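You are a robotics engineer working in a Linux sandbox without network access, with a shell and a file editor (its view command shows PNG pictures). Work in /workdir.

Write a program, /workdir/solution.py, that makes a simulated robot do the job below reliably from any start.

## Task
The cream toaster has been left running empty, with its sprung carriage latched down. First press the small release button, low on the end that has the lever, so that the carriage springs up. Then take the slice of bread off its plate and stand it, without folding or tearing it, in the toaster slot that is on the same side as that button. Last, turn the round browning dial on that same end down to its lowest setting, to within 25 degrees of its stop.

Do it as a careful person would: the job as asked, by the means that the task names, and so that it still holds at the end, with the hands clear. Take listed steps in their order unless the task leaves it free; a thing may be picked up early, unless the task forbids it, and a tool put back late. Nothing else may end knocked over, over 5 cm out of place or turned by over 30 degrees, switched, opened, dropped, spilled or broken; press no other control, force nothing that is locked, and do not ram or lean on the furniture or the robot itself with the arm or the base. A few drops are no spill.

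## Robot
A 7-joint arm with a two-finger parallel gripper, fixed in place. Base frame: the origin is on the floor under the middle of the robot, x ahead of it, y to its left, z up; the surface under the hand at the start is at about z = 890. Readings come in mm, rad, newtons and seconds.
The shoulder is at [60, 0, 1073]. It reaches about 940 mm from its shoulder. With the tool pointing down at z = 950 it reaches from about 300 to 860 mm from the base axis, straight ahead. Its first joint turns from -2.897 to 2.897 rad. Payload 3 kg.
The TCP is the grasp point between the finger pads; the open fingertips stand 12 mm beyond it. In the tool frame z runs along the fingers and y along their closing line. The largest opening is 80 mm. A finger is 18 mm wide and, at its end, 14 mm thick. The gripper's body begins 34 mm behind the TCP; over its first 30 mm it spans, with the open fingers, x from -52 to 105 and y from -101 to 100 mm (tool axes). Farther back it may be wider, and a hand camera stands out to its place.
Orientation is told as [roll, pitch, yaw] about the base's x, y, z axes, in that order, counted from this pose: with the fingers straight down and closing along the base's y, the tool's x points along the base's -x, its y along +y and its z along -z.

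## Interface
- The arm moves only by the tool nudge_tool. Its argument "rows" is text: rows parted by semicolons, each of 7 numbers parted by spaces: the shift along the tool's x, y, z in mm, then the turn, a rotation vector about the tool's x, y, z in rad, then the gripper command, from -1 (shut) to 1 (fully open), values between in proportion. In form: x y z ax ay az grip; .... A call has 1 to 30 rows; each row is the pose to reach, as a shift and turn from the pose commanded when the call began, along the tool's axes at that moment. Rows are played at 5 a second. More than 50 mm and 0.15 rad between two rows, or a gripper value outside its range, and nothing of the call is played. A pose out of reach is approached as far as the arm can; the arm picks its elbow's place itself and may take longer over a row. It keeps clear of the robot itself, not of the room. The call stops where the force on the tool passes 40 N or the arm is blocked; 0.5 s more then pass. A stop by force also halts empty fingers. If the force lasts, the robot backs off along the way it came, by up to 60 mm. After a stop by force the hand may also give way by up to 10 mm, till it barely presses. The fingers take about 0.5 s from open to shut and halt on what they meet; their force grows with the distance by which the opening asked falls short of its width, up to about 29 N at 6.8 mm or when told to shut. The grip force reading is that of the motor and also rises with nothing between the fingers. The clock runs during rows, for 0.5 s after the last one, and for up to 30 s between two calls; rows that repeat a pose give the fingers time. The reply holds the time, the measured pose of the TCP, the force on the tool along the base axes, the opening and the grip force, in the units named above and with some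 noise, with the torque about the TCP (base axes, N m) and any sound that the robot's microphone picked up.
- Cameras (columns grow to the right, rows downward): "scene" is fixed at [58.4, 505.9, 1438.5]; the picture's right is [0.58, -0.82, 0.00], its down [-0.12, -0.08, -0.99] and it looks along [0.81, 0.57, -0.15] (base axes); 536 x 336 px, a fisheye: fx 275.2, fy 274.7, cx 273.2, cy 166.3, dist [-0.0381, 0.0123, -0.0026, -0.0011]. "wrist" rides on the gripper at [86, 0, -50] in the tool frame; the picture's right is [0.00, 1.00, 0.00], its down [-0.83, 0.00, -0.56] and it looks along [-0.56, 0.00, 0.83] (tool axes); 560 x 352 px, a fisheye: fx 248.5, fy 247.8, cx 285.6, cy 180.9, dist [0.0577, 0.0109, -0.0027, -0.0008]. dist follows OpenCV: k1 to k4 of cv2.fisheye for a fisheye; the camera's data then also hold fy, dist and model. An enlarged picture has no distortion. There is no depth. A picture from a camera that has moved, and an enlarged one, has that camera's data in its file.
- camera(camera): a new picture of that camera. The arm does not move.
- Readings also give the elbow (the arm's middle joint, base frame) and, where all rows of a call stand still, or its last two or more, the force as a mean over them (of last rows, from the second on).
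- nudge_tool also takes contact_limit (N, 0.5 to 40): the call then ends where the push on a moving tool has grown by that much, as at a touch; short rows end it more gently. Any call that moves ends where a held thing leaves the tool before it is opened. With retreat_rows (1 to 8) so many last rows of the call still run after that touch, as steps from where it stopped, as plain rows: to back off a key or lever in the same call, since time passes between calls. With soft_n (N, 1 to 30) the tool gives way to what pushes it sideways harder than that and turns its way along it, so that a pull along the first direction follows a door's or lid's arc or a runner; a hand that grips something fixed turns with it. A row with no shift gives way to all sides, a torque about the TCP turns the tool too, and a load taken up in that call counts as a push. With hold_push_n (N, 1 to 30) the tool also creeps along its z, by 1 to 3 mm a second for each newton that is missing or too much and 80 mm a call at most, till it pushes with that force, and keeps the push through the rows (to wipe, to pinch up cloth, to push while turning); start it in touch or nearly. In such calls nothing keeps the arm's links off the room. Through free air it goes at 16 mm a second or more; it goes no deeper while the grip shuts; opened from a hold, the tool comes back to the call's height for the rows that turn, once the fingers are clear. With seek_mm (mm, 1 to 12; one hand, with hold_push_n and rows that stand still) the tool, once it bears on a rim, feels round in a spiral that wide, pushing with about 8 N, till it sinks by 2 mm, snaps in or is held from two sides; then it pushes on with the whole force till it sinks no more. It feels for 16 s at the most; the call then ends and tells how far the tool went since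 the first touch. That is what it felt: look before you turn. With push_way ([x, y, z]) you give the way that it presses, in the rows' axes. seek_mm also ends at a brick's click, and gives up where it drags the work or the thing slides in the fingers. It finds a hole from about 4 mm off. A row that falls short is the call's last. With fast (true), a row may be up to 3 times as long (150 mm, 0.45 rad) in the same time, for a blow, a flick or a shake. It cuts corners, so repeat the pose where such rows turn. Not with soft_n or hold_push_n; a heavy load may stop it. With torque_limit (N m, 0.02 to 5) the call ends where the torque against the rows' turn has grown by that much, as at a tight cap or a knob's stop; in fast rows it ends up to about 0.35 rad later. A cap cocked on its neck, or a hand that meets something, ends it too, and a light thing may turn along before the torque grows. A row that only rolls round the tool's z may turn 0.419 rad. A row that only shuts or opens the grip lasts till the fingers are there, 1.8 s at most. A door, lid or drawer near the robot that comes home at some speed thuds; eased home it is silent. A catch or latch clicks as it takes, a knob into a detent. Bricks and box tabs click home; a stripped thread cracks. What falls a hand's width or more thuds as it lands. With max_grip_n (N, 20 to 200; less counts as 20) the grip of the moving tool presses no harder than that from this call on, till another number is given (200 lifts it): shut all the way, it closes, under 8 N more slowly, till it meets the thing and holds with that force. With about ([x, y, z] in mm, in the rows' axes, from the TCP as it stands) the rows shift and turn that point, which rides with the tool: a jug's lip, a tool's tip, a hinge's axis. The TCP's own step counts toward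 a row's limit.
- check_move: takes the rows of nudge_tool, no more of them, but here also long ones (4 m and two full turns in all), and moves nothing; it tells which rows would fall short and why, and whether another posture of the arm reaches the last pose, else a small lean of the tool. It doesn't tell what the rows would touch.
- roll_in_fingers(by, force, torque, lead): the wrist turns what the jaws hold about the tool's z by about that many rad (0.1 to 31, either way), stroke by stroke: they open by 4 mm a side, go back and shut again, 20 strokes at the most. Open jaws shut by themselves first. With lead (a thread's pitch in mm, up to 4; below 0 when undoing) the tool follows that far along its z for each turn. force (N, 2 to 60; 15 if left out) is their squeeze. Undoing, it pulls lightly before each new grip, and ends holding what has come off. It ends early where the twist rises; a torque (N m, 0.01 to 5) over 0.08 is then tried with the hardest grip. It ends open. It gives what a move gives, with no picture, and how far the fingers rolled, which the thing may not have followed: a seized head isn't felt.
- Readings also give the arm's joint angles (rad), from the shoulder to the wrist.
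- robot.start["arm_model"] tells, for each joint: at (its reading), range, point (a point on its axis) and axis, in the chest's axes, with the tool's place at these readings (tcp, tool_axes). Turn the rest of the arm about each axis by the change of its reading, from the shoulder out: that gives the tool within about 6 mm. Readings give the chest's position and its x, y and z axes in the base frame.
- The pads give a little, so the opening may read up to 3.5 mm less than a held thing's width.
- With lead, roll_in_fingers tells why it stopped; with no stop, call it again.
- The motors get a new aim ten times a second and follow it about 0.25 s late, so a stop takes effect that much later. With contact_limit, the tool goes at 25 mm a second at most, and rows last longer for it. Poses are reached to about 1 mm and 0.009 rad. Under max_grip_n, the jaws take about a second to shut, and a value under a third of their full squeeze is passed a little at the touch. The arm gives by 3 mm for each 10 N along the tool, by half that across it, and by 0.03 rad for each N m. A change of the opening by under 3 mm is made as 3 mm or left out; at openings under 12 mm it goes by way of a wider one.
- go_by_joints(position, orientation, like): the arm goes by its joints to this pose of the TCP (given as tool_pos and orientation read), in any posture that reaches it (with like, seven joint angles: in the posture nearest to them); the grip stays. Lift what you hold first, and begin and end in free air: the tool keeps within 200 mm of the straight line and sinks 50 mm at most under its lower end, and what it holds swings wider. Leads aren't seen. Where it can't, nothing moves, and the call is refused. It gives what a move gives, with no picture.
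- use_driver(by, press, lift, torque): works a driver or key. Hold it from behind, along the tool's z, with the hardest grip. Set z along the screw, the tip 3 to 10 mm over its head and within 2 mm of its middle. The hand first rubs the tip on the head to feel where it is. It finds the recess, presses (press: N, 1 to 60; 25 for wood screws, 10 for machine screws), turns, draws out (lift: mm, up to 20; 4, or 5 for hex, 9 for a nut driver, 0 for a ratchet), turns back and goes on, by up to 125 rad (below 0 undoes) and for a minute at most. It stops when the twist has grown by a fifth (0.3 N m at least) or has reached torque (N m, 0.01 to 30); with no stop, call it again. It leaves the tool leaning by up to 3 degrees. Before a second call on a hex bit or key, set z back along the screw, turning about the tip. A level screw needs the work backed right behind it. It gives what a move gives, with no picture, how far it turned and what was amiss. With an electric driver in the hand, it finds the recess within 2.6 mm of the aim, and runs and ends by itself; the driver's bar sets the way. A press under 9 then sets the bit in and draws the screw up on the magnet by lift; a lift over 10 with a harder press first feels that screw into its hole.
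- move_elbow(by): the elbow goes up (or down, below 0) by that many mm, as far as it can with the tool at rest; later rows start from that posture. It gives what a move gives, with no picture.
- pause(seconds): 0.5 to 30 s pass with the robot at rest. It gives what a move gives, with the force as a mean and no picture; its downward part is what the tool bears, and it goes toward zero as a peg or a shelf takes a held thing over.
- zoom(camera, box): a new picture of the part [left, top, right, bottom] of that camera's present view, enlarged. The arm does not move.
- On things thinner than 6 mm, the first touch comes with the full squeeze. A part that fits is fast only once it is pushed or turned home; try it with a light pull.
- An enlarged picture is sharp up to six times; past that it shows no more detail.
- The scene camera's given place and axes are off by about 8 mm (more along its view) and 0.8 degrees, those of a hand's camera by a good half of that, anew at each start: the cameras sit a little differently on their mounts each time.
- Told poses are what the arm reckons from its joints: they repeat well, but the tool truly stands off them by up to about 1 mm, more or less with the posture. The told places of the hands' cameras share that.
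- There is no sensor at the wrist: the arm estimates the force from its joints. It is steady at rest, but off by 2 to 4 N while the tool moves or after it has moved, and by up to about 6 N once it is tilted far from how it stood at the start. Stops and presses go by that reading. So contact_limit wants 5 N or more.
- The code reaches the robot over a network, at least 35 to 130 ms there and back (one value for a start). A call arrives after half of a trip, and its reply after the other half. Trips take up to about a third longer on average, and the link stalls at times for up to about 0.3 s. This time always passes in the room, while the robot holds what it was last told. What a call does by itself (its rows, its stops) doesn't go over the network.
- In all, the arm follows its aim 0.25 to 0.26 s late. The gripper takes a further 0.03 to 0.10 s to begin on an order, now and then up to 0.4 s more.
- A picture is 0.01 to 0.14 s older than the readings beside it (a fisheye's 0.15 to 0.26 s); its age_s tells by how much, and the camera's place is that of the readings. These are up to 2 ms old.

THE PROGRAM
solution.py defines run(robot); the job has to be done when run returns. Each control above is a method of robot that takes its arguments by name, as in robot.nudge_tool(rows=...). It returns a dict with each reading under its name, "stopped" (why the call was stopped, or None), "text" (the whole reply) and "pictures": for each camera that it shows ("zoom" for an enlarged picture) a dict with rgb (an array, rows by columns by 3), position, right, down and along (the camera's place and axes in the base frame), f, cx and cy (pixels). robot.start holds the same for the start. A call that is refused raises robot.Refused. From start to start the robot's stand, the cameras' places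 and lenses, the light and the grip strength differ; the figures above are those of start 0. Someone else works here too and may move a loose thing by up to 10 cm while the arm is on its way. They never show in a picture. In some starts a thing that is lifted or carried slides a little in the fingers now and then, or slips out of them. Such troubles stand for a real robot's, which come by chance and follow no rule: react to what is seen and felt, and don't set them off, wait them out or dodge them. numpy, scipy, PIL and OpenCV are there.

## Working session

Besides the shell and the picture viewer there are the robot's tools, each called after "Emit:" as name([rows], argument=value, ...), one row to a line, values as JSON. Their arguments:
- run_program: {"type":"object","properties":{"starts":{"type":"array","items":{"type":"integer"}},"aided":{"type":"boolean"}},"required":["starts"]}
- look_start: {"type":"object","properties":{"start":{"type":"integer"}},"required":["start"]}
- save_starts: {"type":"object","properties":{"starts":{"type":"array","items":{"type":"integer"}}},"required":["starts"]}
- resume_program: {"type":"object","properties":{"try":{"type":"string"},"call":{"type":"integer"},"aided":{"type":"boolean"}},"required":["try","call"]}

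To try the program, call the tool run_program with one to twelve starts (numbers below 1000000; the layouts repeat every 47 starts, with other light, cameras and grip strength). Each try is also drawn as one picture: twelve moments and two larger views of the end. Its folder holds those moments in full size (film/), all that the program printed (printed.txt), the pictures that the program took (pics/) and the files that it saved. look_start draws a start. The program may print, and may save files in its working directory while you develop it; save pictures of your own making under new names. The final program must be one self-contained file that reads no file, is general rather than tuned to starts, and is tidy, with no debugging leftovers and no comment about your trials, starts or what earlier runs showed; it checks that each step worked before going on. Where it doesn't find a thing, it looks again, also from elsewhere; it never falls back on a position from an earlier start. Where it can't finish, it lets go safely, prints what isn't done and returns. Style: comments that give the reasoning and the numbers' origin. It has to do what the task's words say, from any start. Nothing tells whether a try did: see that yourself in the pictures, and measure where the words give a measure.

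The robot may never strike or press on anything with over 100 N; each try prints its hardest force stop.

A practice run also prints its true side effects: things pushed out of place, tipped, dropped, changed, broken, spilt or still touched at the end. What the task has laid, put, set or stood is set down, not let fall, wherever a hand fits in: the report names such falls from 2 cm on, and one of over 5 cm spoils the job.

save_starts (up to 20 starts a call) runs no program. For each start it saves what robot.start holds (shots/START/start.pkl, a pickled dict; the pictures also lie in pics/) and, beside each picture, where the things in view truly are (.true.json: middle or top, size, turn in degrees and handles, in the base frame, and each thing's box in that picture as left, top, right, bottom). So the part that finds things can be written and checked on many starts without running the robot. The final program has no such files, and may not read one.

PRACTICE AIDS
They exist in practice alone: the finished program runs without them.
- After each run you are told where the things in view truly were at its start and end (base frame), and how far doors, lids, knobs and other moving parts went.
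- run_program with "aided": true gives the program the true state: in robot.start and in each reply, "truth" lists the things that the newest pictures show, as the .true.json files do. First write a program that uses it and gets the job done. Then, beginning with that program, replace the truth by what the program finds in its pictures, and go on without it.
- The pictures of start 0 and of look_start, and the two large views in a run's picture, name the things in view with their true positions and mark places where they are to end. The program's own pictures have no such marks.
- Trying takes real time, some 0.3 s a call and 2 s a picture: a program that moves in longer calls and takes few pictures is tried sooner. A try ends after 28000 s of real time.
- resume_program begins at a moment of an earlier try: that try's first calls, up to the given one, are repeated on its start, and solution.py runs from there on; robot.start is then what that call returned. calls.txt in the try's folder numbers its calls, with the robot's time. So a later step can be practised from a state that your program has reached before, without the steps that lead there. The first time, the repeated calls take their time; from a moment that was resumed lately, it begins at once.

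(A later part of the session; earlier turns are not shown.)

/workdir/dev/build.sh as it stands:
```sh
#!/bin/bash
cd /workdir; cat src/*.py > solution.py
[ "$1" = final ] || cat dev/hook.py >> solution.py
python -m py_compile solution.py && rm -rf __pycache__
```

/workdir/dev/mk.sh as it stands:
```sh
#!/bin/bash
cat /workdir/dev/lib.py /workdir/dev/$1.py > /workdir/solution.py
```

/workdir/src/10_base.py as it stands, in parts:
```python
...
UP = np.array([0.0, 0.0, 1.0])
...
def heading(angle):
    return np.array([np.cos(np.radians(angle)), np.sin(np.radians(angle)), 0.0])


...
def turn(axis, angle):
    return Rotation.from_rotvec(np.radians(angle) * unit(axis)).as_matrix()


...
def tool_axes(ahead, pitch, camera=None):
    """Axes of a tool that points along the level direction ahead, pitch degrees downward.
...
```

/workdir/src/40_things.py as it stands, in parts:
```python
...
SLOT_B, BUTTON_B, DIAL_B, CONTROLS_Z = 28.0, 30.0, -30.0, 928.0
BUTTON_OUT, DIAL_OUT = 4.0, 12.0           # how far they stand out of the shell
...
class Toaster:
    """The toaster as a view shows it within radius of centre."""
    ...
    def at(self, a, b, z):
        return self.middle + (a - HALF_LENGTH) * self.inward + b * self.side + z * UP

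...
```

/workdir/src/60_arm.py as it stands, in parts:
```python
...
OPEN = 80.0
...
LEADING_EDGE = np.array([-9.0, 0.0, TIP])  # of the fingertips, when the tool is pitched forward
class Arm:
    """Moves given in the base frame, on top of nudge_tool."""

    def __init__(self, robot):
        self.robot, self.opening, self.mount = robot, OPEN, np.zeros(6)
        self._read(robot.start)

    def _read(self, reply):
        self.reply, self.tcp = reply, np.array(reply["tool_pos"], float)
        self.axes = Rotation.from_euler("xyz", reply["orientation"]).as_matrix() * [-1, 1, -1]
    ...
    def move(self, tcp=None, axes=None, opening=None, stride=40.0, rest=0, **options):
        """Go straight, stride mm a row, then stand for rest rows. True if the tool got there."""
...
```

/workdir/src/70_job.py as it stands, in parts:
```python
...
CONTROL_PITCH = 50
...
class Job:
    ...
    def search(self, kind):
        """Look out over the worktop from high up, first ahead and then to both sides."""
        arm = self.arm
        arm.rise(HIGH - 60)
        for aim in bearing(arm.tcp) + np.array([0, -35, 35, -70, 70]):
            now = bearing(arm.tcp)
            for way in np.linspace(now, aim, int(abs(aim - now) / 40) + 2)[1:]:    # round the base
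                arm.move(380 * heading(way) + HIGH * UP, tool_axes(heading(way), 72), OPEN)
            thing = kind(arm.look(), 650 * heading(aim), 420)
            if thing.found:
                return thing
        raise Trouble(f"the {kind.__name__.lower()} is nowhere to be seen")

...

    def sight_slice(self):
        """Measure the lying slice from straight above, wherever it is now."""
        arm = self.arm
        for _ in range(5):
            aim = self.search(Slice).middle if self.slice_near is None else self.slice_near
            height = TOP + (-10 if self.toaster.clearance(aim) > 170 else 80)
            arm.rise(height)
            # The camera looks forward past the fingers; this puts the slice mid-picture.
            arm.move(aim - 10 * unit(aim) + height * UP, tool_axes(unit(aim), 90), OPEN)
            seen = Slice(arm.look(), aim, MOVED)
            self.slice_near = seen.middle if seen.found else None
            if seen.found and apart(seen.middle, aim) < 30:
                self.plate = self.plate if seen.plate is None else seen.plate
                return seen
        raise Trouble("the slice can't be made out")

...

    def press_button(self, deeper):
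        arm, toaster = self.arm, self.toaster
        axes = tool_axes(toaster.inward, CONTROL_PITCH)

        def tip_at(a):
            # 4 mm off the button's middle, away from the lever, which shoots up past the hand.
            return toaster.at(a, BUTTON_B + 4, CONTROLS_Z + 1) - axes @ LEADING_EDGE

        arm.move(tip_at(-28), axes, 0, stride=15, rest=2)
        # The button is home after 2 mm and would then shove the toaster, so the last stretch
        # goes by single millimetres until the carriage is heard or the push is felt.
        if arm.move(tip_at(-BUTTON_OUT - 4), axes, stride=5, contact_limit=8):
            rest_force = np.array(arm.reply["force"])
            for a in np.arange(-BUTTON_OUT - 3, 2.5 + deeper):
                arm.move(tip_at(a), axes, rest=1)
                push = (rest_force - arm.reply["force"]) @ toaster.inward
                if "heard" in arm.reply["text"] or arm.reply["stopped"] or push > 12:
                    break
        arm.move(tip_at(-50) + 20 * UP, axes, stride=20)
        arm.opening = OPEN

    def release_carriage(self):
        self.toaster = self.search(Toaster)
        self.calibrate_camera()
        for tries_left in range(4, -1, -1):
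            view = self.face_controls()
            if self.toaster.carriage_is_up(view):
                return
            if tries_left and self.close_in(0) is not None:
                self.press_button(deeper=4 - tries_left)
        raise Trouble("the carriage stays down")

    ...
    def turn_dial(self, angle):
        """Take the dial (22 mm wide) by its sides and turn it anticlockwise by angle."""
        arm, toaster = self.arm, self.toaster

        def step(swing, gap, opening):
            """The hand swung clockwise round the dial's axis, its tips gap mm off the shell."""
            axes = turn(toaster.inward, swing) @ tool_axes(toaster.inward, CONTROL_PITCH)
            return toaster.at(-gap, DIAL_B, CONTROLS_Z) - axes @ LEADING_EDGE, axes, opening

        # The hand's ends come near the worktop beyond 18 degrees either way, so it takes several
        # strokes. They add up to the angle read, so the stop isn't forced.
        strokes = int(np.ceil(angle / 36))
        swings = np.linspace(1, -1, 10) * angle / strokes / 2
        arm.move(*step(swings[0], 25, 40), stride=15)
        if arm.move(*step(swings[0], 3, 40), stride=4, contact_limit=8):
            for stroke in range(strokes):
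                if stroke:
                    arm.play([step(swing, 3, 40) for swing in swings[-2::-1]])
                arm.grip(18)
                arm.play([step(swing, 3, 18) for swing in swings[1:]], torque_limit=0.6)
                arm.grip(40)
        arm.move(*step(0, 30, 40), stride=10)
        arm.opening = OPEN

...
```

```bash
cd /workdir; python dev/sum.py 038; for r in 037_start29 038_start29; do tr '\n' ';' < runs/$r/calls.txt | sed 's/nudge_tool/n/g; s/ s / /g; s/pause/p/g; s/camera/c/g'; echo; done; cut -c1-200 runs/038_start29/log.txt
```

```text
038_start29 T18 T20 T18 T19 T16 pop T19 S.63(477,-188,57) S.82(479,-189,57) S.84(478,-191,57) push68 S.82(436,-237,57) scoop(3.7 gf 3.1) T20 h[74. 0.] T5 h[73.5 1. ] stands True T18 T19 T16 T16 dial 100.0 T20 T16 T16 dial -4.0
038_start36 T3 T5 T23 T21 T19 T20 T16 pop T20 S.69(479,-238,57) S.88(480,-239,57) S.88(479,-240,57) push69 S.86(437,-289,57) [104 row 2: left [417.0, -314.2, 949.7] w 3.4 gf 3.8] scoop(3.4 gf 3.9) T21 h[75. 0.8] T6 h[75. 0.7] stands True T16 T20 T16 T16 dial 96.0 T20 T16 T16 dial 4.0 
   182 SHORT [493.3, 17.4, 1180.0] [494.0, 17.3, 1136.2] 0.01 [-1.7, 0.3, 2.9, 2.2, 2.6, -0.6, -2.5]
  
038_start37 T4 T2 T16 T18 T16 T18 T16 pop T18 S.56(527,-187,57) S.79(529,-189,57) S.89(529,-190,57) push68 S.82(487,-238,51) [106 row 2: left [466.3, -261.4, 949.3] w 4.0 gf 4.3] scoop(3.7 gf 3.7) T16 h[76. -1.] T6 h[75. -1.1] stands True T11 T18 T16 T16 dial 98.0 T19 T16 T16 dial 4.0
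038_start38 T2 T3 T15 T16 T15 T18 T15 pop T18 S.57(478,-136,57) S.76(479,-138,57) S.90(480,-140,57) push68 S.81(438,-187,51) scoop(3.9 gf 3.2) T14 h[76. -1.8] T7 h[75. -1.3] stands True T10 T18 T16 T16 dial 102.0 T18 T16 T16 dial -2.0
1 2.8 n;2 3.9 p;3 4.0 c;4 11.6 n;5 12.7 p;6 12.8 c;7 15.3 n;8 16.4 p;9 16.6 c;10 21.1 n;11 22.2 p;12 22.3 c;13 24.6 n;14 25.7 p;15 25.8 c;16 27.5 n;17 28.7 p;18 28.8 c;19 30.4 n;20 31.5 p;21 31.6 c;22 33.4 n;23 35.0 n;24 36.0 n;25 37.2 n;26 38.2 n;27 39.2 n;28 40.3 n;29 41.5 n;30 42.9 n;31 44.0 p;32 44.1 c;33 45.9 n;34 47.3 n;35 48.4 p;36 48.6 c;37 51.3 n;38 52.4 p;39 52.5 c;40 55.7 n;41 56.9 p;42 57.0 c;43 58.3 n;44 60.4 n;45 65.2 n;46 66.0 n;47 67.2 n;48 68.4 n;49 71.7 n;50 72.9 p;51 73.0 c;52 74.5 n;53 76.7 n;54 77.8 p;55 77.9 c;56 79.2 n;57 80.8 n;58 83.5 n;59 85.6 n;60 86.9 n;61 88.1 n;62 89.6 n;63 90.9 n;64 91.9 n;65 93.3 n;66 94.9 n;67 96.2 n;68 98.4 n;69 99.5 p;70 99.6 c;71 101.8 n;72 103.9 n;73 105.0 p;74 105.1 c;75 106.4 n;76 108.2 n;77 109.3 p;78 109.5 c;79 111.9 n;80 113.5 n;81 115.3 n;82 116.3 n;83 119.0 n;84 120.1 p;85 120.2 c;86 122.7 n;87 123.8 p;88 123.9 c;89 125.9 n;90 127.1 p;91 127.2 c;92 129.0 n;93 130.1 p;94 130.2 c;95 131.6 n;96 133.4 n;97 134.7 n;98 137.1 n;99 138.3 n;100 140.8 n;101 142.0 n;102 144.4 n;103 145.6 n;104 148.0 n;105 149.2 n;106 151.7 n;107 152.9 n;108 154.1 n;109 155.7 n;110 156.8 p;111 157.0 c;112 158.6 n;113 159.7 p;114 159.8 c;115 161.2 n;116 162.9 n;
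1 2.8 n;2 3.9 p;3 4.0 c;4 10.8 n;5 11.9 p;6 12.0 c;7 14.4 n;8 15.5 p;9 15.7 c;10 19.3 n;11 20.4 p;12 20.6 c;13 22.8 n;14 23.9 p;15 24.0 c;16 25.8 n;17 26.9 p;18 27.1 c;19 28.6 n;20 29.8 p;21 29.9 c;22 31.6 n;23 33.0 n;24 34.0 n;25 35.0 n;26 36.0 n;27 37.2 n;28 38.4 n;29 39.9 n;30 41.0 p;31 41.1 c;32 42.9 n;33 44.4 n;34 45.5 p;35 45.6 c;36 48.3 n;37 49.4 p;38 49.5 c;39 52.7 n;40 53.9 p;41 54.0 c;42 55.4 n;43 57.4 n;44 62.2 n;45 63.0 n;46 64.2 n;47 65.5 n;48 68.7 n;49 69.8 p;50 69.9 c;51 71.1 n;52 73.3 n;53 74.5 p;54 74.6 c;55 76.1 n;56 77.7 n;57 80.3 n;58 82.3 n;59 84.1 n;60 85.3 n;61 87.0 n;62 88.2 n;63 89.7 n;64 91.3 n;65 92.6 n;66 94.7 n;67 95.8 p;68 95.9 c;69 98.1 n;70 100.1 n;71 101.2 p;72 101.3 c;73 102.7 n;74 104.5 n;75 105.6 p;76 105.7 c;77 108.2 n;78 109.8 n;79 111.4 n;80 112.4 n;81 115.1 n;82 116.2 p;83 116.3 c;84 118.8 n;85 119.9 p;86 120.0 c;87 122.0 n;88 123.2 p;89 123.3 c;90 125.2 n;91 126.3 p;92 126.5 c;93 127.8 n;94 129.6 n;95 130.8 n;96 133.2 n;97 135.1 n;98 137.5 n;99 138.7 n;100 141.1 n;101 142.3 n;102 144.8 n;103 146.0 n;104 148.4 n;105 149.6 n;106 150.9 n;107 152.5 n;108 153.6 p;109 153.7 c;110 155.4 n;111 156.5 p;112 156.6 c;113 158.7 n;114 160.5 n;
4 v01 [357.9, 126.9, 1259.9] w 79.9 gf 0.1 q [1.4, -0.8, -0.1, 2.4, -0.1, 1.3, 0.3]
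4     Toaster face [619.6, 73.0] yaw 44.7 hand 1 merit 17.6 c 0.50 [617.3, 70.0, 928.0]
12 v02 [530.0, 104.3, 1259.5] w 79.9 gf 0.1 q [1.3, -0.3, -0.2, 2.0, -0.1, 1.2, 0.4]
12     Toaster face [620.6, 72.0] yaw 44.6 hand 1 merit 20.4 c 0.51 [617.3, 70.0, 928.0]
16 v03 [471.5, 192.6, 1180.1] w 79.9 gf 0.0 q [1.3, -0.2, 0.0, 2.1, -0.1, 1.3, 1.3]
20 v04 [470.4, 13.4, 1180.4] w 79.9 gf 0.0 q [1.4, -0.5, -0.5, 2.3, -0.2, 1.3, -0.5]
24 v05 [469.7, 102.2, 1089.5] w 79.9 gf 0.0 q [1.2, -0.5, -0.1, 2.6, -0.3, 0.6, 0.6]
24     calibrate [ 4.1 -1.5 -0.6] [ 3.1 -0.3 -1. ]
24     Toaster face [618.8, 69.6] yaw 45.7 hand 1 merit 17.8 c 0.79 [617.3, 70.0, 928.0]
27 v06 [488.9, 98.3, 1030.3] w 79.9 gf 0.1 q [1.1, -0.3, -0.0, 2.7, -0.5, 0.3, 0.7]
27     Toaster face [618.3, 69.7] yaw 44.6 hand 1 merit 19.3 c 0.84 [617.3, 70.0, 928.0]
27     carriage_is_up False
30 v07 [563.4, 100.3, 957.9] w 79.9 gf 0.0 q [0.7, 0.1, 0.3, 2.4, -1.7, 0.1, 1.8]
30     Toaster face [620.0, 69.7] yaw 44.6 hand 1 merit 15.7 c 0.81 [617.3, 70.0, 928.0]
37   ! ['heard: pop, click'] None [600.1, 133.7, 932.0] w 0.0 gf 34.4
41 v08 [488.9, 100.8, 1030.3] w 79.9 gf 0.1 q [1.0, -0.3, 0.0, 2.7, -0.5, 0.3, 0.7]
41     Toaster face [619.1, 69.4] yaw 45.2 hand 1 merit 19.4 c 0.84 [617.3, 70.0, 928.0]
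41     carriage_is_up True
46 v09 [372.2, 76.4, 1259.2] w 79.9 gf 0.1 q [1.3, -0.8, -0.1, 2.4, -0.2, 1.3, 0.3]
46     Slice q 0.63 [477.8, -188.3, 0.0] yaw 57 plate [479.2, -190.2] [478.7, -190.2, 903.0] [480.1, -190.2, 900.0]
49 v10 [468.4, -184.7, 1071.5] w 79.9 gf 0.0 q [1.0, -0.3, -0.5, 2.4, -0.2, 1.1, 0.2]
49     Slice q 0.82 [479.2, -189.7, 0.0] yaw 57 plate [479.7, -189.2] [478.7, -190.2, 903.0] [480.1, -190.2, 900.0]
54 v11 [496.1, -168.7, 999.4] w 79.9 gf 0.0 q [1.3, -0.2, -0.8, 2.4, -0.2, 0.9, -1.1]
54     Slice q 0.84 [478.8, -191.5, 0.0] yaw 57 plate [479.2, -190.6] [478.7, -190.2, 903.0] [480.1, -190.2, 900.0]
64     push_slice done None [array([ 0.1, -1. ,  0. ]), np.float64(68.1)] w 79.9 gf 0.2
70 v12 [428.7, -238.5, 1069.7] w 79.9 gf 0.1 q [0.9, -0.4, -0.5, 2.4, -0.2, 1.1, 0.2]
70     Slice q 0.82 [436.6, -237.7, 0.0] yaw 57 plate [480.7, -188.5] [439.1, -241.1, 910.0] [480.1, -190.2, 900.0]
74 v13 [390.1, -298.5, 1018.7] w 79.9 gf 0.0 q [1.2, -0.5, -1.3, 2.5, 0.4, 1.0, -0.4]
91     scoop_slice done None [array([473.2, 206.6,   0. ])] w 3.7 gf 3.1
96 v14 [529.3, -31.1, 1259.6] w 3.7 gf 3.4 q [1.2, -0.4, -0.3, 2.0, -0.2, 1.2, 0.1]
96     Toaster face [616.8, 70.4] yaw 44.8 hand 1 merit 19.5 c 0.49 [617.3, 70.0, 928.0]
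101 v15 [731.6, 130.7, 1235.0] w 3.7 gf 3.2 q [1.2, 0.1, -0.1, 1.7, -0.2, 0.7, 0.4]
101     held_slice [74.  0.] [[-56.0, 2.0, 77.0], [65.0, 6.0, 25.0], [65.0, -5.0, 25.0], [-55.0, -11.0, 76.0], [7.0, -1.0, 56.0]]
101     Toaster face [608.3, 69.4] yaw 44.8 hand 1 merit 4.9 c 0.41 [617.3, 70.0, 928.0]
106 v16 [731.9, 130.9, 1162.8] w 3.7 gf 4.1 q [1.1, 0.2, -0.1, 1.8, -0.3, 0.5, 0.5]
106     held_slice [73.5  1. ] [[-56.0, 2.0, 78.0], [66.0, 7.0, 25.0], [65.0, -5.0, 25.0], [-54.0, -11.0, 77.0], [7.0, -1.0, 56.0]]
111     insert_slice done None [] w 33.7 gf 0.1
116 v17 [665.0, -69.4, 1229.0] w 79.9 gf 0.0 q [0.9, 0.1, -0.2, 1.6, 0.3, 1.3, -1.2]
116     slice_stands True [730.4, 122.3, 1060.0]
120 v18 [527.9, 100.7, 1260.0] w 79.9 gf 0.0 q [0.9, -0.3, 0.1, 2.0, -0.0, 1.2, 0.3]
120     Toaster face [615.3, 70.7] yaw 44.3 hand 1 merit 18.5 c 0.47 [617.3, 70.0, 928.0]
123 v19 [486.2, 103.1, 1030.0] w 79.9 gf 0.0 q [0.8, -0.4, 0.3, 2.7, -0.3, 0.3, 0.6]
123     Toaster face [619.3, 69.4] yaw 45.7 hand 1 merit 19.4 c 0.85 [617.3, 70.0, 928.0]
126 v20 [564.8, 68.2, 958.5] w 79.9 gf 0.1 q [-0.0, 0.1, 0.9, 2.4, -1.9, 0.1, 1.8]
126     Toaster face [618.1, 69.6] yaw 45.7 hand 1 merit 15.7 c 0.82 [617.3, 70.0, 928.0]
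126     Toaster face [618.1, 69.6] yaw 45.7 hand 1 merit 15.7 c 0.82 [617.3, 70.0, 928.0]
126     dial_angle 100.0 100.0
141   ! ['heard: click'] None [601.0, 70.1, 931.9] w 22.9 gf 35.2
148   ! ['heard: click'] None [601.6, 70.0, 930.8] w 23.3 gf 35.6
154 v21 [489.5, 97.2, 1029.2] w 79.9 gf 0.1 q [-1.0, 0.6, 2.1, 2.6, -1.2, 0.7, 1.2]
154     Toaster face [615.7, 69.8] yaw 46.9 hand 1 merit 19.6 c 0.85 [617.3, 70.0, 928.0]
156 v22 [560.8, 67.5, 958.4] w 79.9 gf 0.1 q [-0.5, 0.3, 1.4, 2.4, -1.9, 0.3, 1.7]
156     Toaster face [618.0, 69.6] yaw 46.9 hand 1 merit 16.0 c 0.83 [617.3, 70.0, 928.0]
156     Toaster face [618.0, 69.6] yaw 46.9 hand 1 merit 16.0 c 0.83 [617.3, 70.0, 928.0]
156     dial_angle -4.0 0.0
```

```bash
cd /workdir; cat > solution.py <<'E'
def run(robot):
    print(robot.start["text"][:900])
E
```

```text
(no output)
```

Emit:
resume_program(try="037_start29", call=29)

```text
start 29: the program ran to its end; ended at 42 s after 0 calls; force stops 1, the hardest at 40 N; side effects: none; picture: runs/039_start29/film.png
truly, at the start (base frame, mm): toaster cancel button middle [343.0, 527.0, 928.0], slid to -0.0 (shut 0.0, open 2.0); slice of bread middle [473.0, 204.0, 903.0]; toaster browning dial middle [383.0, 482.0, 928.0], turned to 100.0 degrees (shut 0.0, open 250.0); toaster lever middle [439.0, 581.0, 941.0], slid to 75.2 (shut 0.0, open 76.0); toaster middle [461.0, 602.0, 985.0], turned -45.0 degrees; dish paste tub middle [64.0, 629.0, 908.0], turned -45.0 degrees; kettle switch middle [291.0, 747.0, 928.0], turned to 0.0 degrees (shut 0.0, open 14.0); kettle lid middle [322.0, 852.0, 1105.0], turned to -0.0 degrees (shut 0.0, open 82.0)
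truly, at the end (base frame, mm): toaster cancel button middle [343.0, 526.0, 928.0], slid to -0.0 (shut 0.0, open 2.0); slice of bread middle [473.0, 204.0, 903.0]; left toaster slot top [441.0, 622.0, 1010.0], turned 45.0 degrees; toaster browning dial middle [383.0, 481.0, 928.0], turned to 100.0 degrees (shut 0.0, open 250.0); toaster lever middle [439.0, 580.0, 1016.0], slid to -0.0 (shut 0.0, open 76.0); toaster middle [461.0, 602.0, 985.0], turned -45.0 degrees; kettle switch middle [291.0, 747.0, 928.0], turned to 0.0 degrees (shut 0.0, open 14.0); dish paste tub middle [64.0, 629.0, 908.0], turned -45.0 degrees; side plate middle [474.0, 205.0, 900.0], turned -45.0 degrees; kettle middle [342.0, 832.0, 1004.0], turned -45.0 degrees; kettle base middle [320.0, 854.0, 901.0], turned -45.0 degrees; kettle lid middle [322.0, 852.0, 1105.0], turned to -0.0 degrees (shut 0.0, open 82.0); still water bottle middle [721.0, 481.0, 996.0], turned -45.0 degrees; sandwich pack cover middle [686.0, 312.0, 939.0], turned -51.0 degrees; ham sandwich middle [689.0, 315.0, 916.0]; sandwich pack middle [689.0, 315.0, 894.0], turned -51.0 degrees
truly, parts that move: toaster cancel button slides from 0 (shut) to 2 (open) mm: -0 at the start, -0 to 0.6 on the way, -0 at the end; toaster browning dial turns from 0 (shut) to 250 (open) degrees: 100 at the start, 100 to 100 on the way, 100 at the end; toaster lever slides from 0 (shut) to 76 (open) mm: 75.2 at the start, -0 to 75.4 on the way, -0 at the end; kettle switch turns from 0 (shut) to 14 (open) degrees: 0 at the start, 0 to 0 on the way, 0 at the end; kettle lid turns from 0 (shut) to 82 (open) degrees: -0 at the start, -0 to -0 on the way, -0 at the end
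time: 41.5
tool_pos: [298.8, 485.0, 952.1]
orientation: [-0.002, -0.7, 0.801]
force: [1.3, 0.0, 0.5]
wrist_torque: [0.09, 0.29, -0.05]
grip_width: 0.0
grip_force: 0.1
joint angles: [0.674, 0.093, 0.337, 2.391, -1.756, 0.159, 1.897]
elbow: [126.0, 87.9, 1379.9]
joints allow a turn about the tool's z of: [0.175, -5.411]
chest position: [0.1, -0.0, 1073.1]
chest axes: [[1.0, 0.0, 0.0], [0.0, 1.0, 0.0], [0.0, 0.0, 1.0]]
stops so far: 1, the hardest at 40 N
```

Emit:
resume_program(try="037_start29", call=28)

```text
start 29: the program ran to its end; ended at 40 s after 0 calls; force stops 1, the hardest at 40 N; side effects: toaster cancel is still touched; picture: runs/040_start29/film.png
truly, at the start (base frame, mm): toaster cancel button middle [343.0, 527.0, 928.0], slid to -0.0 (shut 0.0, open 2.0); slice of bread middle [473.0, 204.0, 903.0]; toaster browning dial middle [383.0, 482.0, 928.0], turned to 100.0 degrees (shut 0.0, open 250.0); toaster lever middle [439.0, 581.0, 941.0], slid to 75.2 (shut 0.0, open 76.0); toaster middle [461.0, 602.0, 985.0], turned -45.0 degrees; dish paste tub middle [64.0, 629.0, 908.0], turned -45.0 degrees; kettle switch middle [291.0, 747.0, 928.0], turned to 0.0 degrees (shut 0.0, open 14.0); kettle lid middle [322.0, 852.0, 1105.0], turned to -0.0 degrees (shut 0.0, open 82.0)
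truly, at the end (base frame, mm): slice of bread middle [473.0, 204.0, 903.0]; left toaster slot top [441.0, 622.0, 1010.0], turned 45.0 degrees; toaster browning dial middle [383.0, 481.0, 928.0], turned to 100.0 degrees (shut 0.0, open 250.0); toaster lever middle [439.0, 580.0, 1016.0], slid to -0.0 (shut 0.0, open 76.0); toaster middle [461.0, 602.0, 985.0], turned -45.0 degrees; kettle switch middle [291.0, 747.0, 928.0], turned to 0.0 degrees (shut 0.0, open 14.0); dish paste tub middle [64.0, 629.0, 908.0], turned -45.0 degrees; kettle middle [342.0, 832.0, 1004.0], turned -45.0 degrees; kettle base middle [320.0, 854.0, 901.0], turned -45.0 degrees; side plate middle [474.0, 205.0, 900.0], turned -45.0 degrees; still water bottle middle [721.0, 481.0, 996.0], turned -45.0 degrees; ham sandwich middle [689.0, 315.0, 916.0]; sandwich pack cover middle [686.0, 312.0, 939.0], turned -51.0 degrees; sandwich pack middle [689.0, 315.0, 894.0], turned -51.0 degrees; lid middle [721.0, 481.0, 1100.0], turned -45.0 degrees
truly, parts that move: toaster cancel button slides from 0 (shut) to 2 (open) mm: -0 at the start, -0 to 0.6 on the way, 0.6 at the end; toaster browning dial turns from 0 (shut) to 250 (open) degrees: 100 at the start, 100 to 100 on the way, 100 at the end; toaster lever slides from 0 (shut) to 76 (open) mm: 75.2 at the start, -0 to 75.4 on the way, -0 at the end; kettle switch turns from 0 (shut) to 14 (open) degrees: 0 at the start, 0 to 0 on the way, 0 at the end; kettle lid turns from 0 (shut) to 82 (open) degrees: -0 at the start, -0 to -0 on the way, -0 at the end
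time: 40.3
tool_pos: [329.7, 517.8, 932.9]
orientation: [0.007, -0.703, 0.797]
force: [-0.8, 1.1, 0.1]
wrist_torque: [-0.01, 0.31, 0.01]
grip_width: 0.0
grip_force: 0.1
joint angles: [0.675, 0.248, 0.323, 2.244, -1.799, 0.182, 1.899]
elbow: [163.0, 115.9, 1359.9]
joints allow a turn about the tool's z of: [0.175, -5.585]
chest position: [-0.0, -0.1, 1073.1]
chest axes: [[1.0, 0.0, 0.0001], [0.0, 1.0, 0.0001], [-0.0001, -0.0001, 1.0]]
heard: click, pop
stops so far: 1, the hardest at 40 N
stopped in row 2: the force on the tool passed its limit at 40 N (the readings are from after the stop); the commanded pose is now the measured one
```

Emit:
resume_program(try="037_start29", call=10)

```text
start 29: the program ran to its end; ended at 21 s after 0 calls; force stops 0; side effects: none; picture: runs/041_start29/film.png
truly, at the start (base frame, mm): toaster cancel button middle [343.0, 527.0, 928.0], slid to -0.0 (shut 0.0, open 2.0); slice of bread middle [473.0, 204.0, 903.0]; toaster browning dial middle [383.0, 482.0, 928.0], turned to 100.0 degrees (shut 0.0, open 250.0); toaster lever middle [439.0, 581.0, 941.0], slid to 75.2 (shut 0.0, open 76.0); toaster middle [461.0, 602.0, 985.0], turned -45.0 degrees; dish paste tub middle [64.0, 629.0, 908.0], turned -45.0 degrees; kettle switch middle [291.0, 747.0, 928.0], turned to 0.0 degrees (shut 0.0, open 14.0); kettle lid middle [322.0, 852.0, 1105.0], turned to -0.0 degrees (shut 0.0, open 82.0)
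truly, at the end (base frame, mm): toaster cancel button middle [343.0, 527.0, 928.0], slid to -0.0 (shut 0.0, open 2.0); slice of bread middle [473.0, 204.0, 903.0]; toaster browning dial middle [383.0, 482.0, 928.0], turned to 100.0 degrees (shut 0.0, open 250.0); side plate middle [474.0, 205.0, 900.0], turned -45.0 degrees; toaster lever middle [439.0, 581.0, 941.0], slid to 75.2 (shut 0.0, open 76.0); toaster middle [461.0, 602.0, 985.0], turned -45.0 degrees; lid middle [721.0, 481.0, 1100.0], turned -45.0 degrees; sandwich pack cover middle [686.0, 312.0, 939.0], turned -51.0 degrees
truly, parts that move: toaster cancel button slides from 0 (shut) to 2 (open) mm: -0 at the start, -0 to -0 on the way, -0 at the end; toaster browning dial turns from 0 (shut) to 250 (open) degrees: 100 at the start, 100 to 100 on the way, 100 at the end; toaster lever slides from 0 (shut) to 76 (open) mm: 75.2 at the start, 75.2 to 75.2 on the way, 75.2 at the end; kettle switch turns from 0 (shut) to 14 (open) degrees: 0 at the start, 0 to 0 on the way, 0 at the end; kettle lid turns from 0 (shut) to 82 (open) degrees: -0 at the start, -0 to -0 on the way, -0 at the end
time: 21.1
tool_pos: [321.1, 341.8, 1180.3]
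orientation: [0.004, -0.086, 1.551]
force: [1.5, -0.5, -0.3]
wrist_torque: [-0.07, 0.3, 0.14]
grip_width: 79.9
grip_force: 0.1
joint angles: [1.457, -0.515, -0.461, 2.262, -0.185, 1.278, -0.461]
elbow: [86.0, -95.1, 1383.9]
joints allow a turn about the tool's z of: [2.793, -4.014]
chest position: [0.1, -0.0, 1073.1]
chest axes: [[1.0, 0.0, 0.0], [0.0, 1.0, 0.0], [0.0, 0.0, 1.0]]
```

```bash
cd /workdir; cp /tmp/clean_v2.py solution.py; ls runs/040_start29/film runs/040_start29/pics
```

```text
runs/040_start29/film:
00_0s.png
01_12s.png
02_12s.png
03_17s.png
04_22s.png
05_22s.png
06_28s.png
07_28s.png
08_33s.png
09_39s.png
10_39s.png
11_40s.pngls: cannot access 'runs/040_start29/pics': No such file or directory
```

View /workdir/runs/040_start29/film.png

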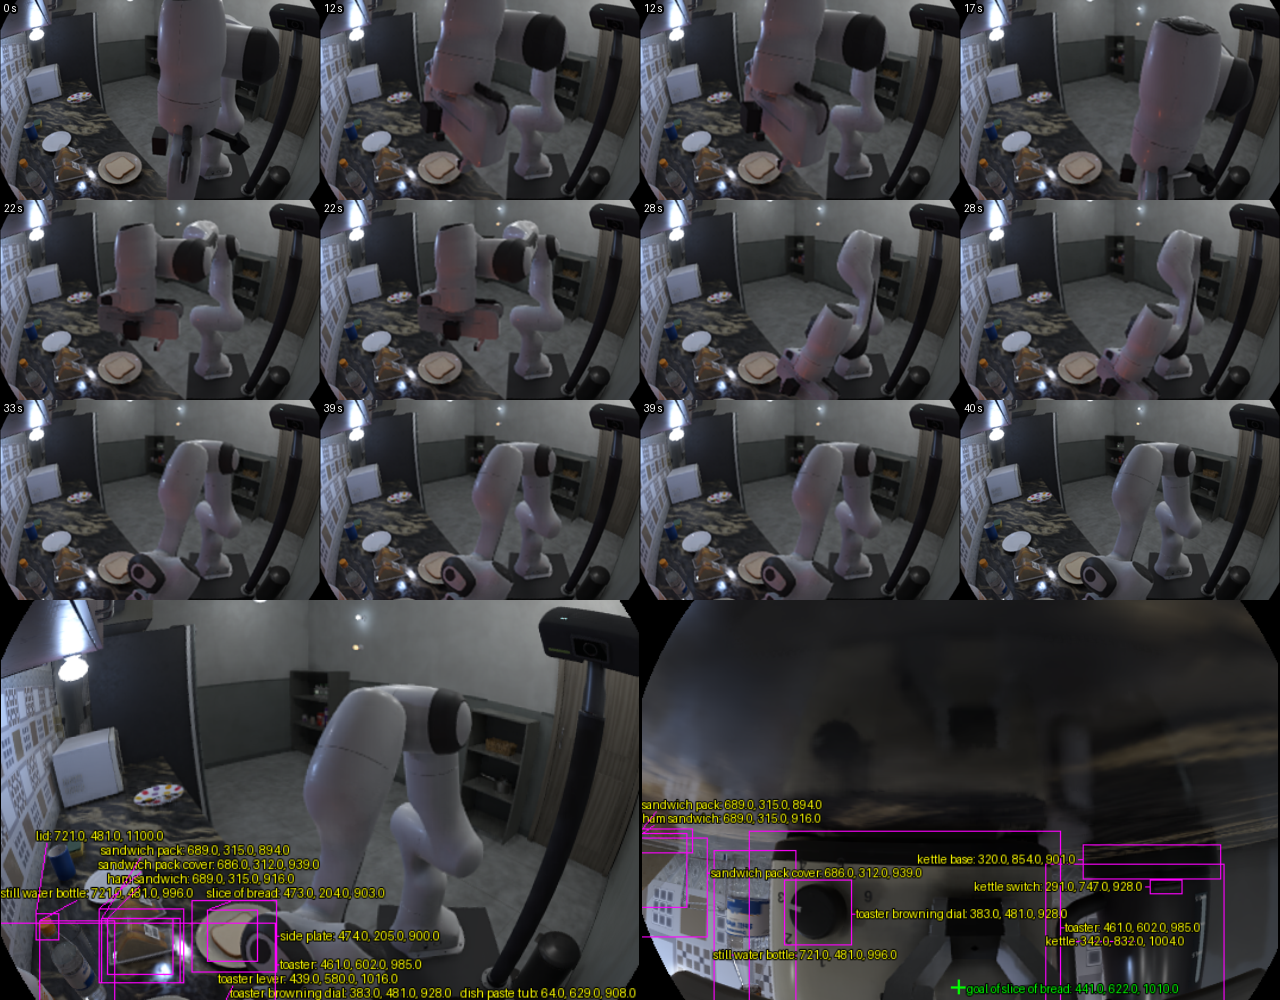

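```bash
cd /workdir; cat dev/ed.py; cat dev/stage.sh; cp -r src dev/src_v2
python - <<'E'
import re
p='/workdir/src/70_job.py'; s=open(p).read()
old=s[s.index("    def press_button(self, deeper):"):s.index("    def release_carriage(self):")]
new='''    def press_button(self, deeper):
        arm, toaster = self.arm, self.toaster

        def step(a):
            # The lever shoots up past a box on the back of the hand, 70 mm above the fingertips.
            # Going 4 mm off the button's middle and leaning away leaves 12 mm between them.
            return self.control_step(a, BUTTON_B + 4, -10 * toaster.hand, 0)

        arm.move(*step(-28), stride=15, rest=2)
        # The button is home after 2 mm and would then shove the toaster, so the last stretch
        # goes by single millimetres until the carriage is heard or the push is felt.
        if arm.move(*step(-BUTTON_OUT - 4), stride=5, contact_limit=8):
            rest_force = np.array(arm.reply["force"])
            for a in np.arange(-BUTTON_OUT - 3, 2.5 + deeper):
                arm.move(*step(a), rest=1)
                push = (rest_force - arm.reply["force"]) @ toaster.inward
                if "heard" in arm.reply["text"] or arm.reply["stopped"] or push > 12:
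                    break
        arm.move(step(-50)[0] + 20 * UP, stride=20)
        arm.opening = OPEN

'''
s=s.replace(old,new)
s=s.replace('''    def sight_slice(self):''','''    def control_step(self, a, b, swing, opening):
        """The fingertips at the controls' height, the hand swung clockwise round them."""
        axes = turn(self.toaster.inward, swing) @ tool_axes(self.toaster.inward, CONTROL_PITCH)
        return self.toaster.at(a, b, CONTROLS_Z) - axes @ LEADING_EDGE, axes, opening

    def sight_slice(self):''')
old=s[s.index("        arm, toaster = self.arm, self.toaster\n\n        def step(swing, gap, opening):"):s.index("        # The hand's ends come near")]
new='''        arm = self.arm

        def step(swing, gap, opening):
            return self.control_step(-gap, DIAL_B, swing, opening)

'''
s=s.replace(old,new)
open(p,'w').write(s)
E
dev/build.sh final; cp solution.py /tmp/base.py
mk(){ cp /tmp/base.py solution.py; cat >> solution.py <<E

def run(robot):
    job = Job(robot); arm=job.arm
    t = Toaster.__new__(Toaster); t.hand=1; t.yaw=45.0; t.middle=np.array([460.7,602.3,0]); t.inward=heading(45); t.side=heading(135)
    job.toaster=t
    cs=job.control_step
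    job.control_step=lambda a,b,s,o: cs(a,b-3,$1*s,o)
    rd=Arm._read
    def r(s,rep):
        rd(s,rep); print(round((s.tcp-t.middle)@t.inward+135,1), round((s.tcp-t.middle)@t.side,1), rep['force'], [l for l in rep['text'].split('\n') if 'heard' in l], rep['stopped'])
    Arm._read=r
    job.press_button(0)
E
}; mk 0; declare -f mk > /tmp/mk.sh
```

```text
def ed(f,*pairs):
    p='/workdir/src/'+f; s=open(p).read()
    for a,b in zip(pairs[::2],pairs[1::2]):
        assert s.count(a)==1,(s.count(a),a); s=s.replace(a,b)
    open(p,'w').write(s)
def between(f,a,b,new):
    p='/workdir/src/'+f; s=open(p).read(); i=s.index(a); j=len(s) if b is None else s.index(b,i+1); open(p,'w').write(s[:i]+new+s[j:])
#!/bin/bash
cd /workdir; cat src/*.py dev/hook.py > solution.py; cat $1 >> solution.py
cat >> solution.py <<'X'
def P(u,v,z): return u*_U+v*_V+z*UP
def run(robot):
    rb=_Rb(robot); arm=Arm(rb); stage(arm); rb.start=robot.pause(seconds=1); _p('--- staged'); _run(rb)
X
```

Emit:
resume_program(try="037_start29", call=21)

```text
start 29: the program ran to its end; ended at 44 s after 10 calls; force stops 0; side effects: none; picture: runs/042_start29/film.png
truly, at the start (base frame, mm): toaster cancel button middle [343.0, 527.0, 928.0], slid to -0.0 (shut 0.0, open 2.0); slice of bread middle [473.0, 204.0, 903.0]; toaster browning dial middle [383.0, 482.0, 928.0], turned to 100.0 degrees (shut 0.0, open 250.0); toaster lever middle [439.0, 581.0, 941.0], slid to 75.2 (shut 0.0, open 76.0); toaster middle [461.0, 602.0, 985.0], turned -45.0 degrees; dish paste tub middle [64.0, 629.0, 908.0], turned -45.0 degrees; kettle switch middle [291.0, 747.0, 928.0], turned to 0.0 degrees (shut 0.0, open 14.0); kettle lid middle [322.0, 852.0, 1105.0], turned to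 -0.0 degrees (shut 0.0, open 82.0)
truly, at the end (base frame, mm): toaster cancel button middle [343.0, 527.0, 928.0], slid to -0.0 (shut 0.0, open 2.0); slice of bread middle [473.0, 204.0, 903.0]; left toaster slot top [441.0, 622.0, 1010.0], turned 45.0 degrees; toaster browning dial middle [383.0, 482.0, 928.0], turned to 100.0 degrees (shut 0.0, open 250.0); toaster lever middle [439.0, 581.0, 1016.0], slid to -0.0 (shut 0.0, open 76.0); toaster middle [461.0, 602.0, 985.0], turned -45.0 degrees; kettle switch middle [291.0, 747.0, 928.0], turned to 0.0 degrees (shut 0.0, open 14.0); dish paste tub middle [64.0, 629.0, 908.0], turned -45.0 degrees; side plate middle [474.0, 205.0, 900.0], turned -45.0 degrees; kettle middle [342.0, 832.0, 1004.0], turned -45.0 degrees; kettle base middle [320.0, 854.0, 901.0], turned -45.0 degrees; kettle lid middle [322.0, 852.0, 1105.0], turned to -0.0 degrees (shut 0.0, open 82.0); still water bottle middle [721.0, 481.0, 996.0], turned -45.0 degrees; sandwich pack cover middle [686.0, 312.0, 939.0], turned -51.0 degrees; ham sandwich middle [689.0, 315.0, 916.0]; sandwich pack middle [689.0, 315.0, 894.0], turned -51.0 degrees
truly, parts that move: toaster cancel button slides from 0 (shut) to 2 (open) mm: -0 at the start, -0 to 1.9 on the way, -0 at the end; toaster browning dial turns from 0 (shut) to 250 (open) degrees: 100 at the start, 100 to 100 on the way, 100 at the end; toaster lever slides from 0 (shut) to 76 (open) mm: 75.2 at the start, -0 to 75.4 on the way, -0 at the end; kettle switch turns from 0 (shut) to 14 (open) degrees: 0 at the start, 0 to 0 on the way, 0 at the end; kettle lid turns from 0 (shut) to 82 (open) degrees: -0 at the start, -0 to -0 on the way, -0 at the end
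-43.4 31.2 [1.1, -1.3, 0.1] [] None
-22.2 31.0 [0.1, -0.6, 0.5] [] None
-22.0 30.8 [0.1, -0.2, 0.4] [] None
-20.9 31.0 [-0.4, -0.5, 0.8] [] None
-19.2 31.3 [0.9, -0.4, 0.8] [] None
-18.5 30.8 [0.6, -0.1, 0.7] [] None
-17.8 31.6 [0.7, 0.3, 1.0] [] None
-17.0 30.3 [-0.4, -0.9, 1.0] [] None
-15.5 31.0 [-1.4, -0.6, 0.7] ['heard: pop, click'] None
-63.7 30.8 [0.5, 0.7, -0.1] [] None
```

```bash
cd /workdir; source /tmp/mk.sh; mk 1; tail -14 solution.py | head -8
```

```text
            break
    job.withdraw()

def run(robot):
    job = Job(robot); arm=job.arm
    t = Toaster.__new__(Toaster); t.hand=1; t.yaw=45.0; t.middle=np.array([460.7,602.3,0]); t.inward=heading(45); t.side=heading(135)
    job.toaster=t
    cs=job.control_step
```

Emit:
resume_program(try="037_start29", call=21)

```text
start 29: the program ran to its end; ended at 44 s after 10 calls; force stops 0; side effects: none; picture: runs/043_start29/film.png
truly, at the start (base frame, mm): toaster cancel button middle [343.0, 527.0, 928.0], slid to -0.0 (shut 0.0, open 2.0); slice of bread middle [473.0, 204.0, 903.0]; toaster browning dial middle [383.0, 482.0, 928.0], turned to 100.0 degrees (shut 0.0, open 250.0); toaster lever middle [439.0, 581.0, 941.0], slid to 75.2 (shut 0.0, open 76.0); toaster middle [461.0, 602.0, 985.0], turned -45.0 degrees; dish paste tub middle [64.0, 629.0, 908.0], turned -45.0 degrees; kettle switch middle [291.0, 747.0, 928.0], turned to 0.0 degrees (shut 0.0, open 14.0); kettle lid middle [322.0, 852.0, 1105.0], turned to -0.0 degrees (shut 0.0, open 82.0)
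truly, at the end (base frame, mm): toaster cancel button middle [343.0, 527.0, 928.0], slid to -0.0 (shut 0.0, open 2.0); slice of bread middle [473.0, 204.0, 903.0]; left toaster slot top [441.0, 622.0, 1010.0], turned 45.0 degrees; toaster browning dial middle [383.0, 482.0, 928.0], turned to 100.0 degrees (shut 0.0, open 250.0); toaster lever middle [439.0, 581.0, 1016.0], slid to -0.0 (shut 0.0, open 76.0); toaster middle [461.0, 602.0, 985.0], turned -45.0 degrees; kettle switch middle [291.0, 747.0, 928.0], turned to 0.0 degrees (shut 0.0, open 14.0); dish paste tub middle [64.0, 629.0, 908.0], turned -45.0 degrees; side plate middle [474.0, 205.0, 900.0], turned -45.0 degrees; kettle middle [342.0, 832.0, 1004.0], turned -45.0 degrees; kettle base middle [320.0, 854.0, 901.0], turned -45.0 degrees; still water bottle middle [721.0, 481.0, 996.0], turned -45.0 degrees; sandwich pack cover middle [686.0, 312.0, 939.0], turned -51.0 degrees; ham sandwich middle [689.0, 315.0, 916.0]; sandwich pack middle [689.0, 315.0, 894.0], turned -51.0 degrees
truly, parts that move: toaster cancel button slides from 0 (shut) to 2 (open) mm: -0 at the start, -0 to 1.7 on the way, -0 at the end; toaster browning dial turns from 0 (shut) to 250 (open) degrees: 100 at the start, 100 to 100 on the way, 100 at the end; toaster lever slides from 0 (shut) to 76 (open) mm: 75.2 at the start, -0 to 75.4 on the way, -0 at the end; kettle switch turns from 0 (shut) to 14 (open) degrees: 0 at the start, 0 to 0 on the way, 0 at the end; kettle lid turns from 0 (shut) to 82 (open) degrees: -0 at the start, -0 to -0 on the way, -0 at the end
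-43.4 31.6 [0.9, -1.8, 0.2] [] None
-22.0 32.2 [-0.2, -1.1, 0.8] [] None
-21.6 31.4 [0.3, -0.2, 0.7] [] None
-20.6 31.0 [1.0, -0.1, 0.9] [] None
-19.4 31.9 [2.0, 0.1, 0.8] [] None
-18.8 31.6 [1.6, 0.1, 0.9] [] None
-17.7 32.0 [1.3, -0.1, 0.4] [] None
-17.0 30.9 [0.1, -0.9, 0.8] [] None
-15.8 32.3 [-1.2, -1.1, 1.2] ['heard: pop, click'] None
-64.4 31.1 [0.6, 0.8, 0.1] [] None
```

```bash
cd /workdir; cat > /tmp/mk2.sh <<'X'
mk(){ cp /tmp/base.py solution.py; cat >> solution.py <<E

def run(robot):
    arm=Arm(robot); arm.opening=0; I=heading(45); S=heading(135); M=np.array([460.7,602.3,0])
    def show(rep): print(round((arm.tcp-M)@I+135,1), round((arm.tcp-M)@S,1), arm.tcp[2], rep['orientation'], rep['force'], rep['wrist_torque'], [l for l in rep['text'].split('\n') if 'heard' in l], rep['stopped'])
    show(arm.reply)
    p=arm.tcp.copy(); R=arm.axes.copy()
    $1
    for k in np.arange(1,6)*$2:
        arm.move(p+k*I,R,rest=1); show(arm.reply)
        if 'heard' in arm.reply['text']: break
E
}
X
source /tmp/mk2.sh; mk pass 1.0
```

```text
(no output)
```

Emit:
resume_program(try="037_start29", call=27)

```text
start 29: the program ran to its end; ended at 41 s after 2 calls; force stops 0; side effects: toaster cancel is still touched; picture: runs/044_start29/film.png
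truly, at the start (base frame, mm): toaster cancel button middle [343.0, 527.0, 928.0], slid to -0.0 (shut 0.0, open 2.0); slice of bread middle [473.0, 204.0, 903.0]; toaster browning dial middle [383.0, 482.0, 928.0], turned to 100.0 degrees (shut 0.0, open 250.0); toaster lever middle [439.0, 581.0, 941.0], slid to 75.2 (shut 0.0, open 76.0); toaster middle [461.0, 602.0, 985.0], turned -45.0 degrees; dish paste tub middle [64.0, 629.0, 908.0], turned -45.0 degrees; kettle switch middle [291.0, 747.0, 928.0], turned to 0.0 degrees (shut 0.0, open 14.0); kettle lid middle [322.0, 852.0, 1105.0], turned to -0.0 degrees (shut 0.0, open 82.0)
truly, at the end (base frame, mm): slice of bread middle [473.0, 204.0, 903.0]; left toaster slot top [441.0, 622.0, 1010.0], turned 45.0 degrees; toaster browning dial middle [383.0, 482.0, 928.0], turned to 100.0 degrees (shut 0.0, open 250.0); toaster lever middle [439.0, 580.0, 1016.0], slid to -0.0 (shut 0.0, open 76.0); toaster middle [461.0, 602.0, 985.0], turned -45.0 degrees; kettle switch middle [291.0, 747.0, 928.0], turned to 0.0 degrees (shut 0.0, open 14.0); dish paste tub middle [64.0, 629.0, 908.0], turned -45.0 degrees; kettle middle [342.0, 832.0, 1004.0], turned -45.0 degrees; kettle base middle [320.0, 854.0, 901.0], turned -45.0 degrees; side plate middle [474.0, 205.0, 900.0], turned -45.0 degrees; still water bottle middle [721.0, 481.0, 996.0], turned -45.0 degrees; ham sandwich middle [689.0, 315.0, 916.0]; sandwich pack cover middle [686.0, 312.0, 939.0], turned -51.0 degrees; sandwich pack middle [689.0, 315.0, 894.0], turned -51.0 degrees; lid middle [721.0, 481.0, 1100.0], turned -45.0 degrees
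truly, parts that move: toaster cancel button slides from 0 (shut) to 2 (open) mm: -0 at the start, -0 to 1.8 on the way, 1.8 at the end; toaster browning dial turns from 0 (shut) to 250 (open) degrees: 100 at the start, 100 to 100 on the way, 100 at the end; toaster lever slides from 0 (shut) to 76 (open) mm: 75.2 at the start, -0 to 75.4 on the way, -0 at the end; kettle switch turns from 0 (shut) to 14 (open) degrees: 0 at the start, 0 to 0 on the way, 0 at the end; kettle lid turns from 0 (shut) to 82 (open) degrees: -0 at the start, -0 to -0 on the way, -0 at the end
-17.7 32.6 933.2 [-0.003, -0.695, 0.811] [0.8, 0.6, 0.0] [0.02, 0.33, -0.09] [] None
-17.2 32.3 933.2 [-0.003, -0.695, 0.811] [-0.9, 0.6, -0.1] [0.03, 0.33, -0.06] [] None
-15.6 32.8 933.8 [-0.005, -0.695, 0.811] [-1.9, -1.0, 0.8] [0.11, 0.2, -0.03] ['heard: click, pop'] None
```

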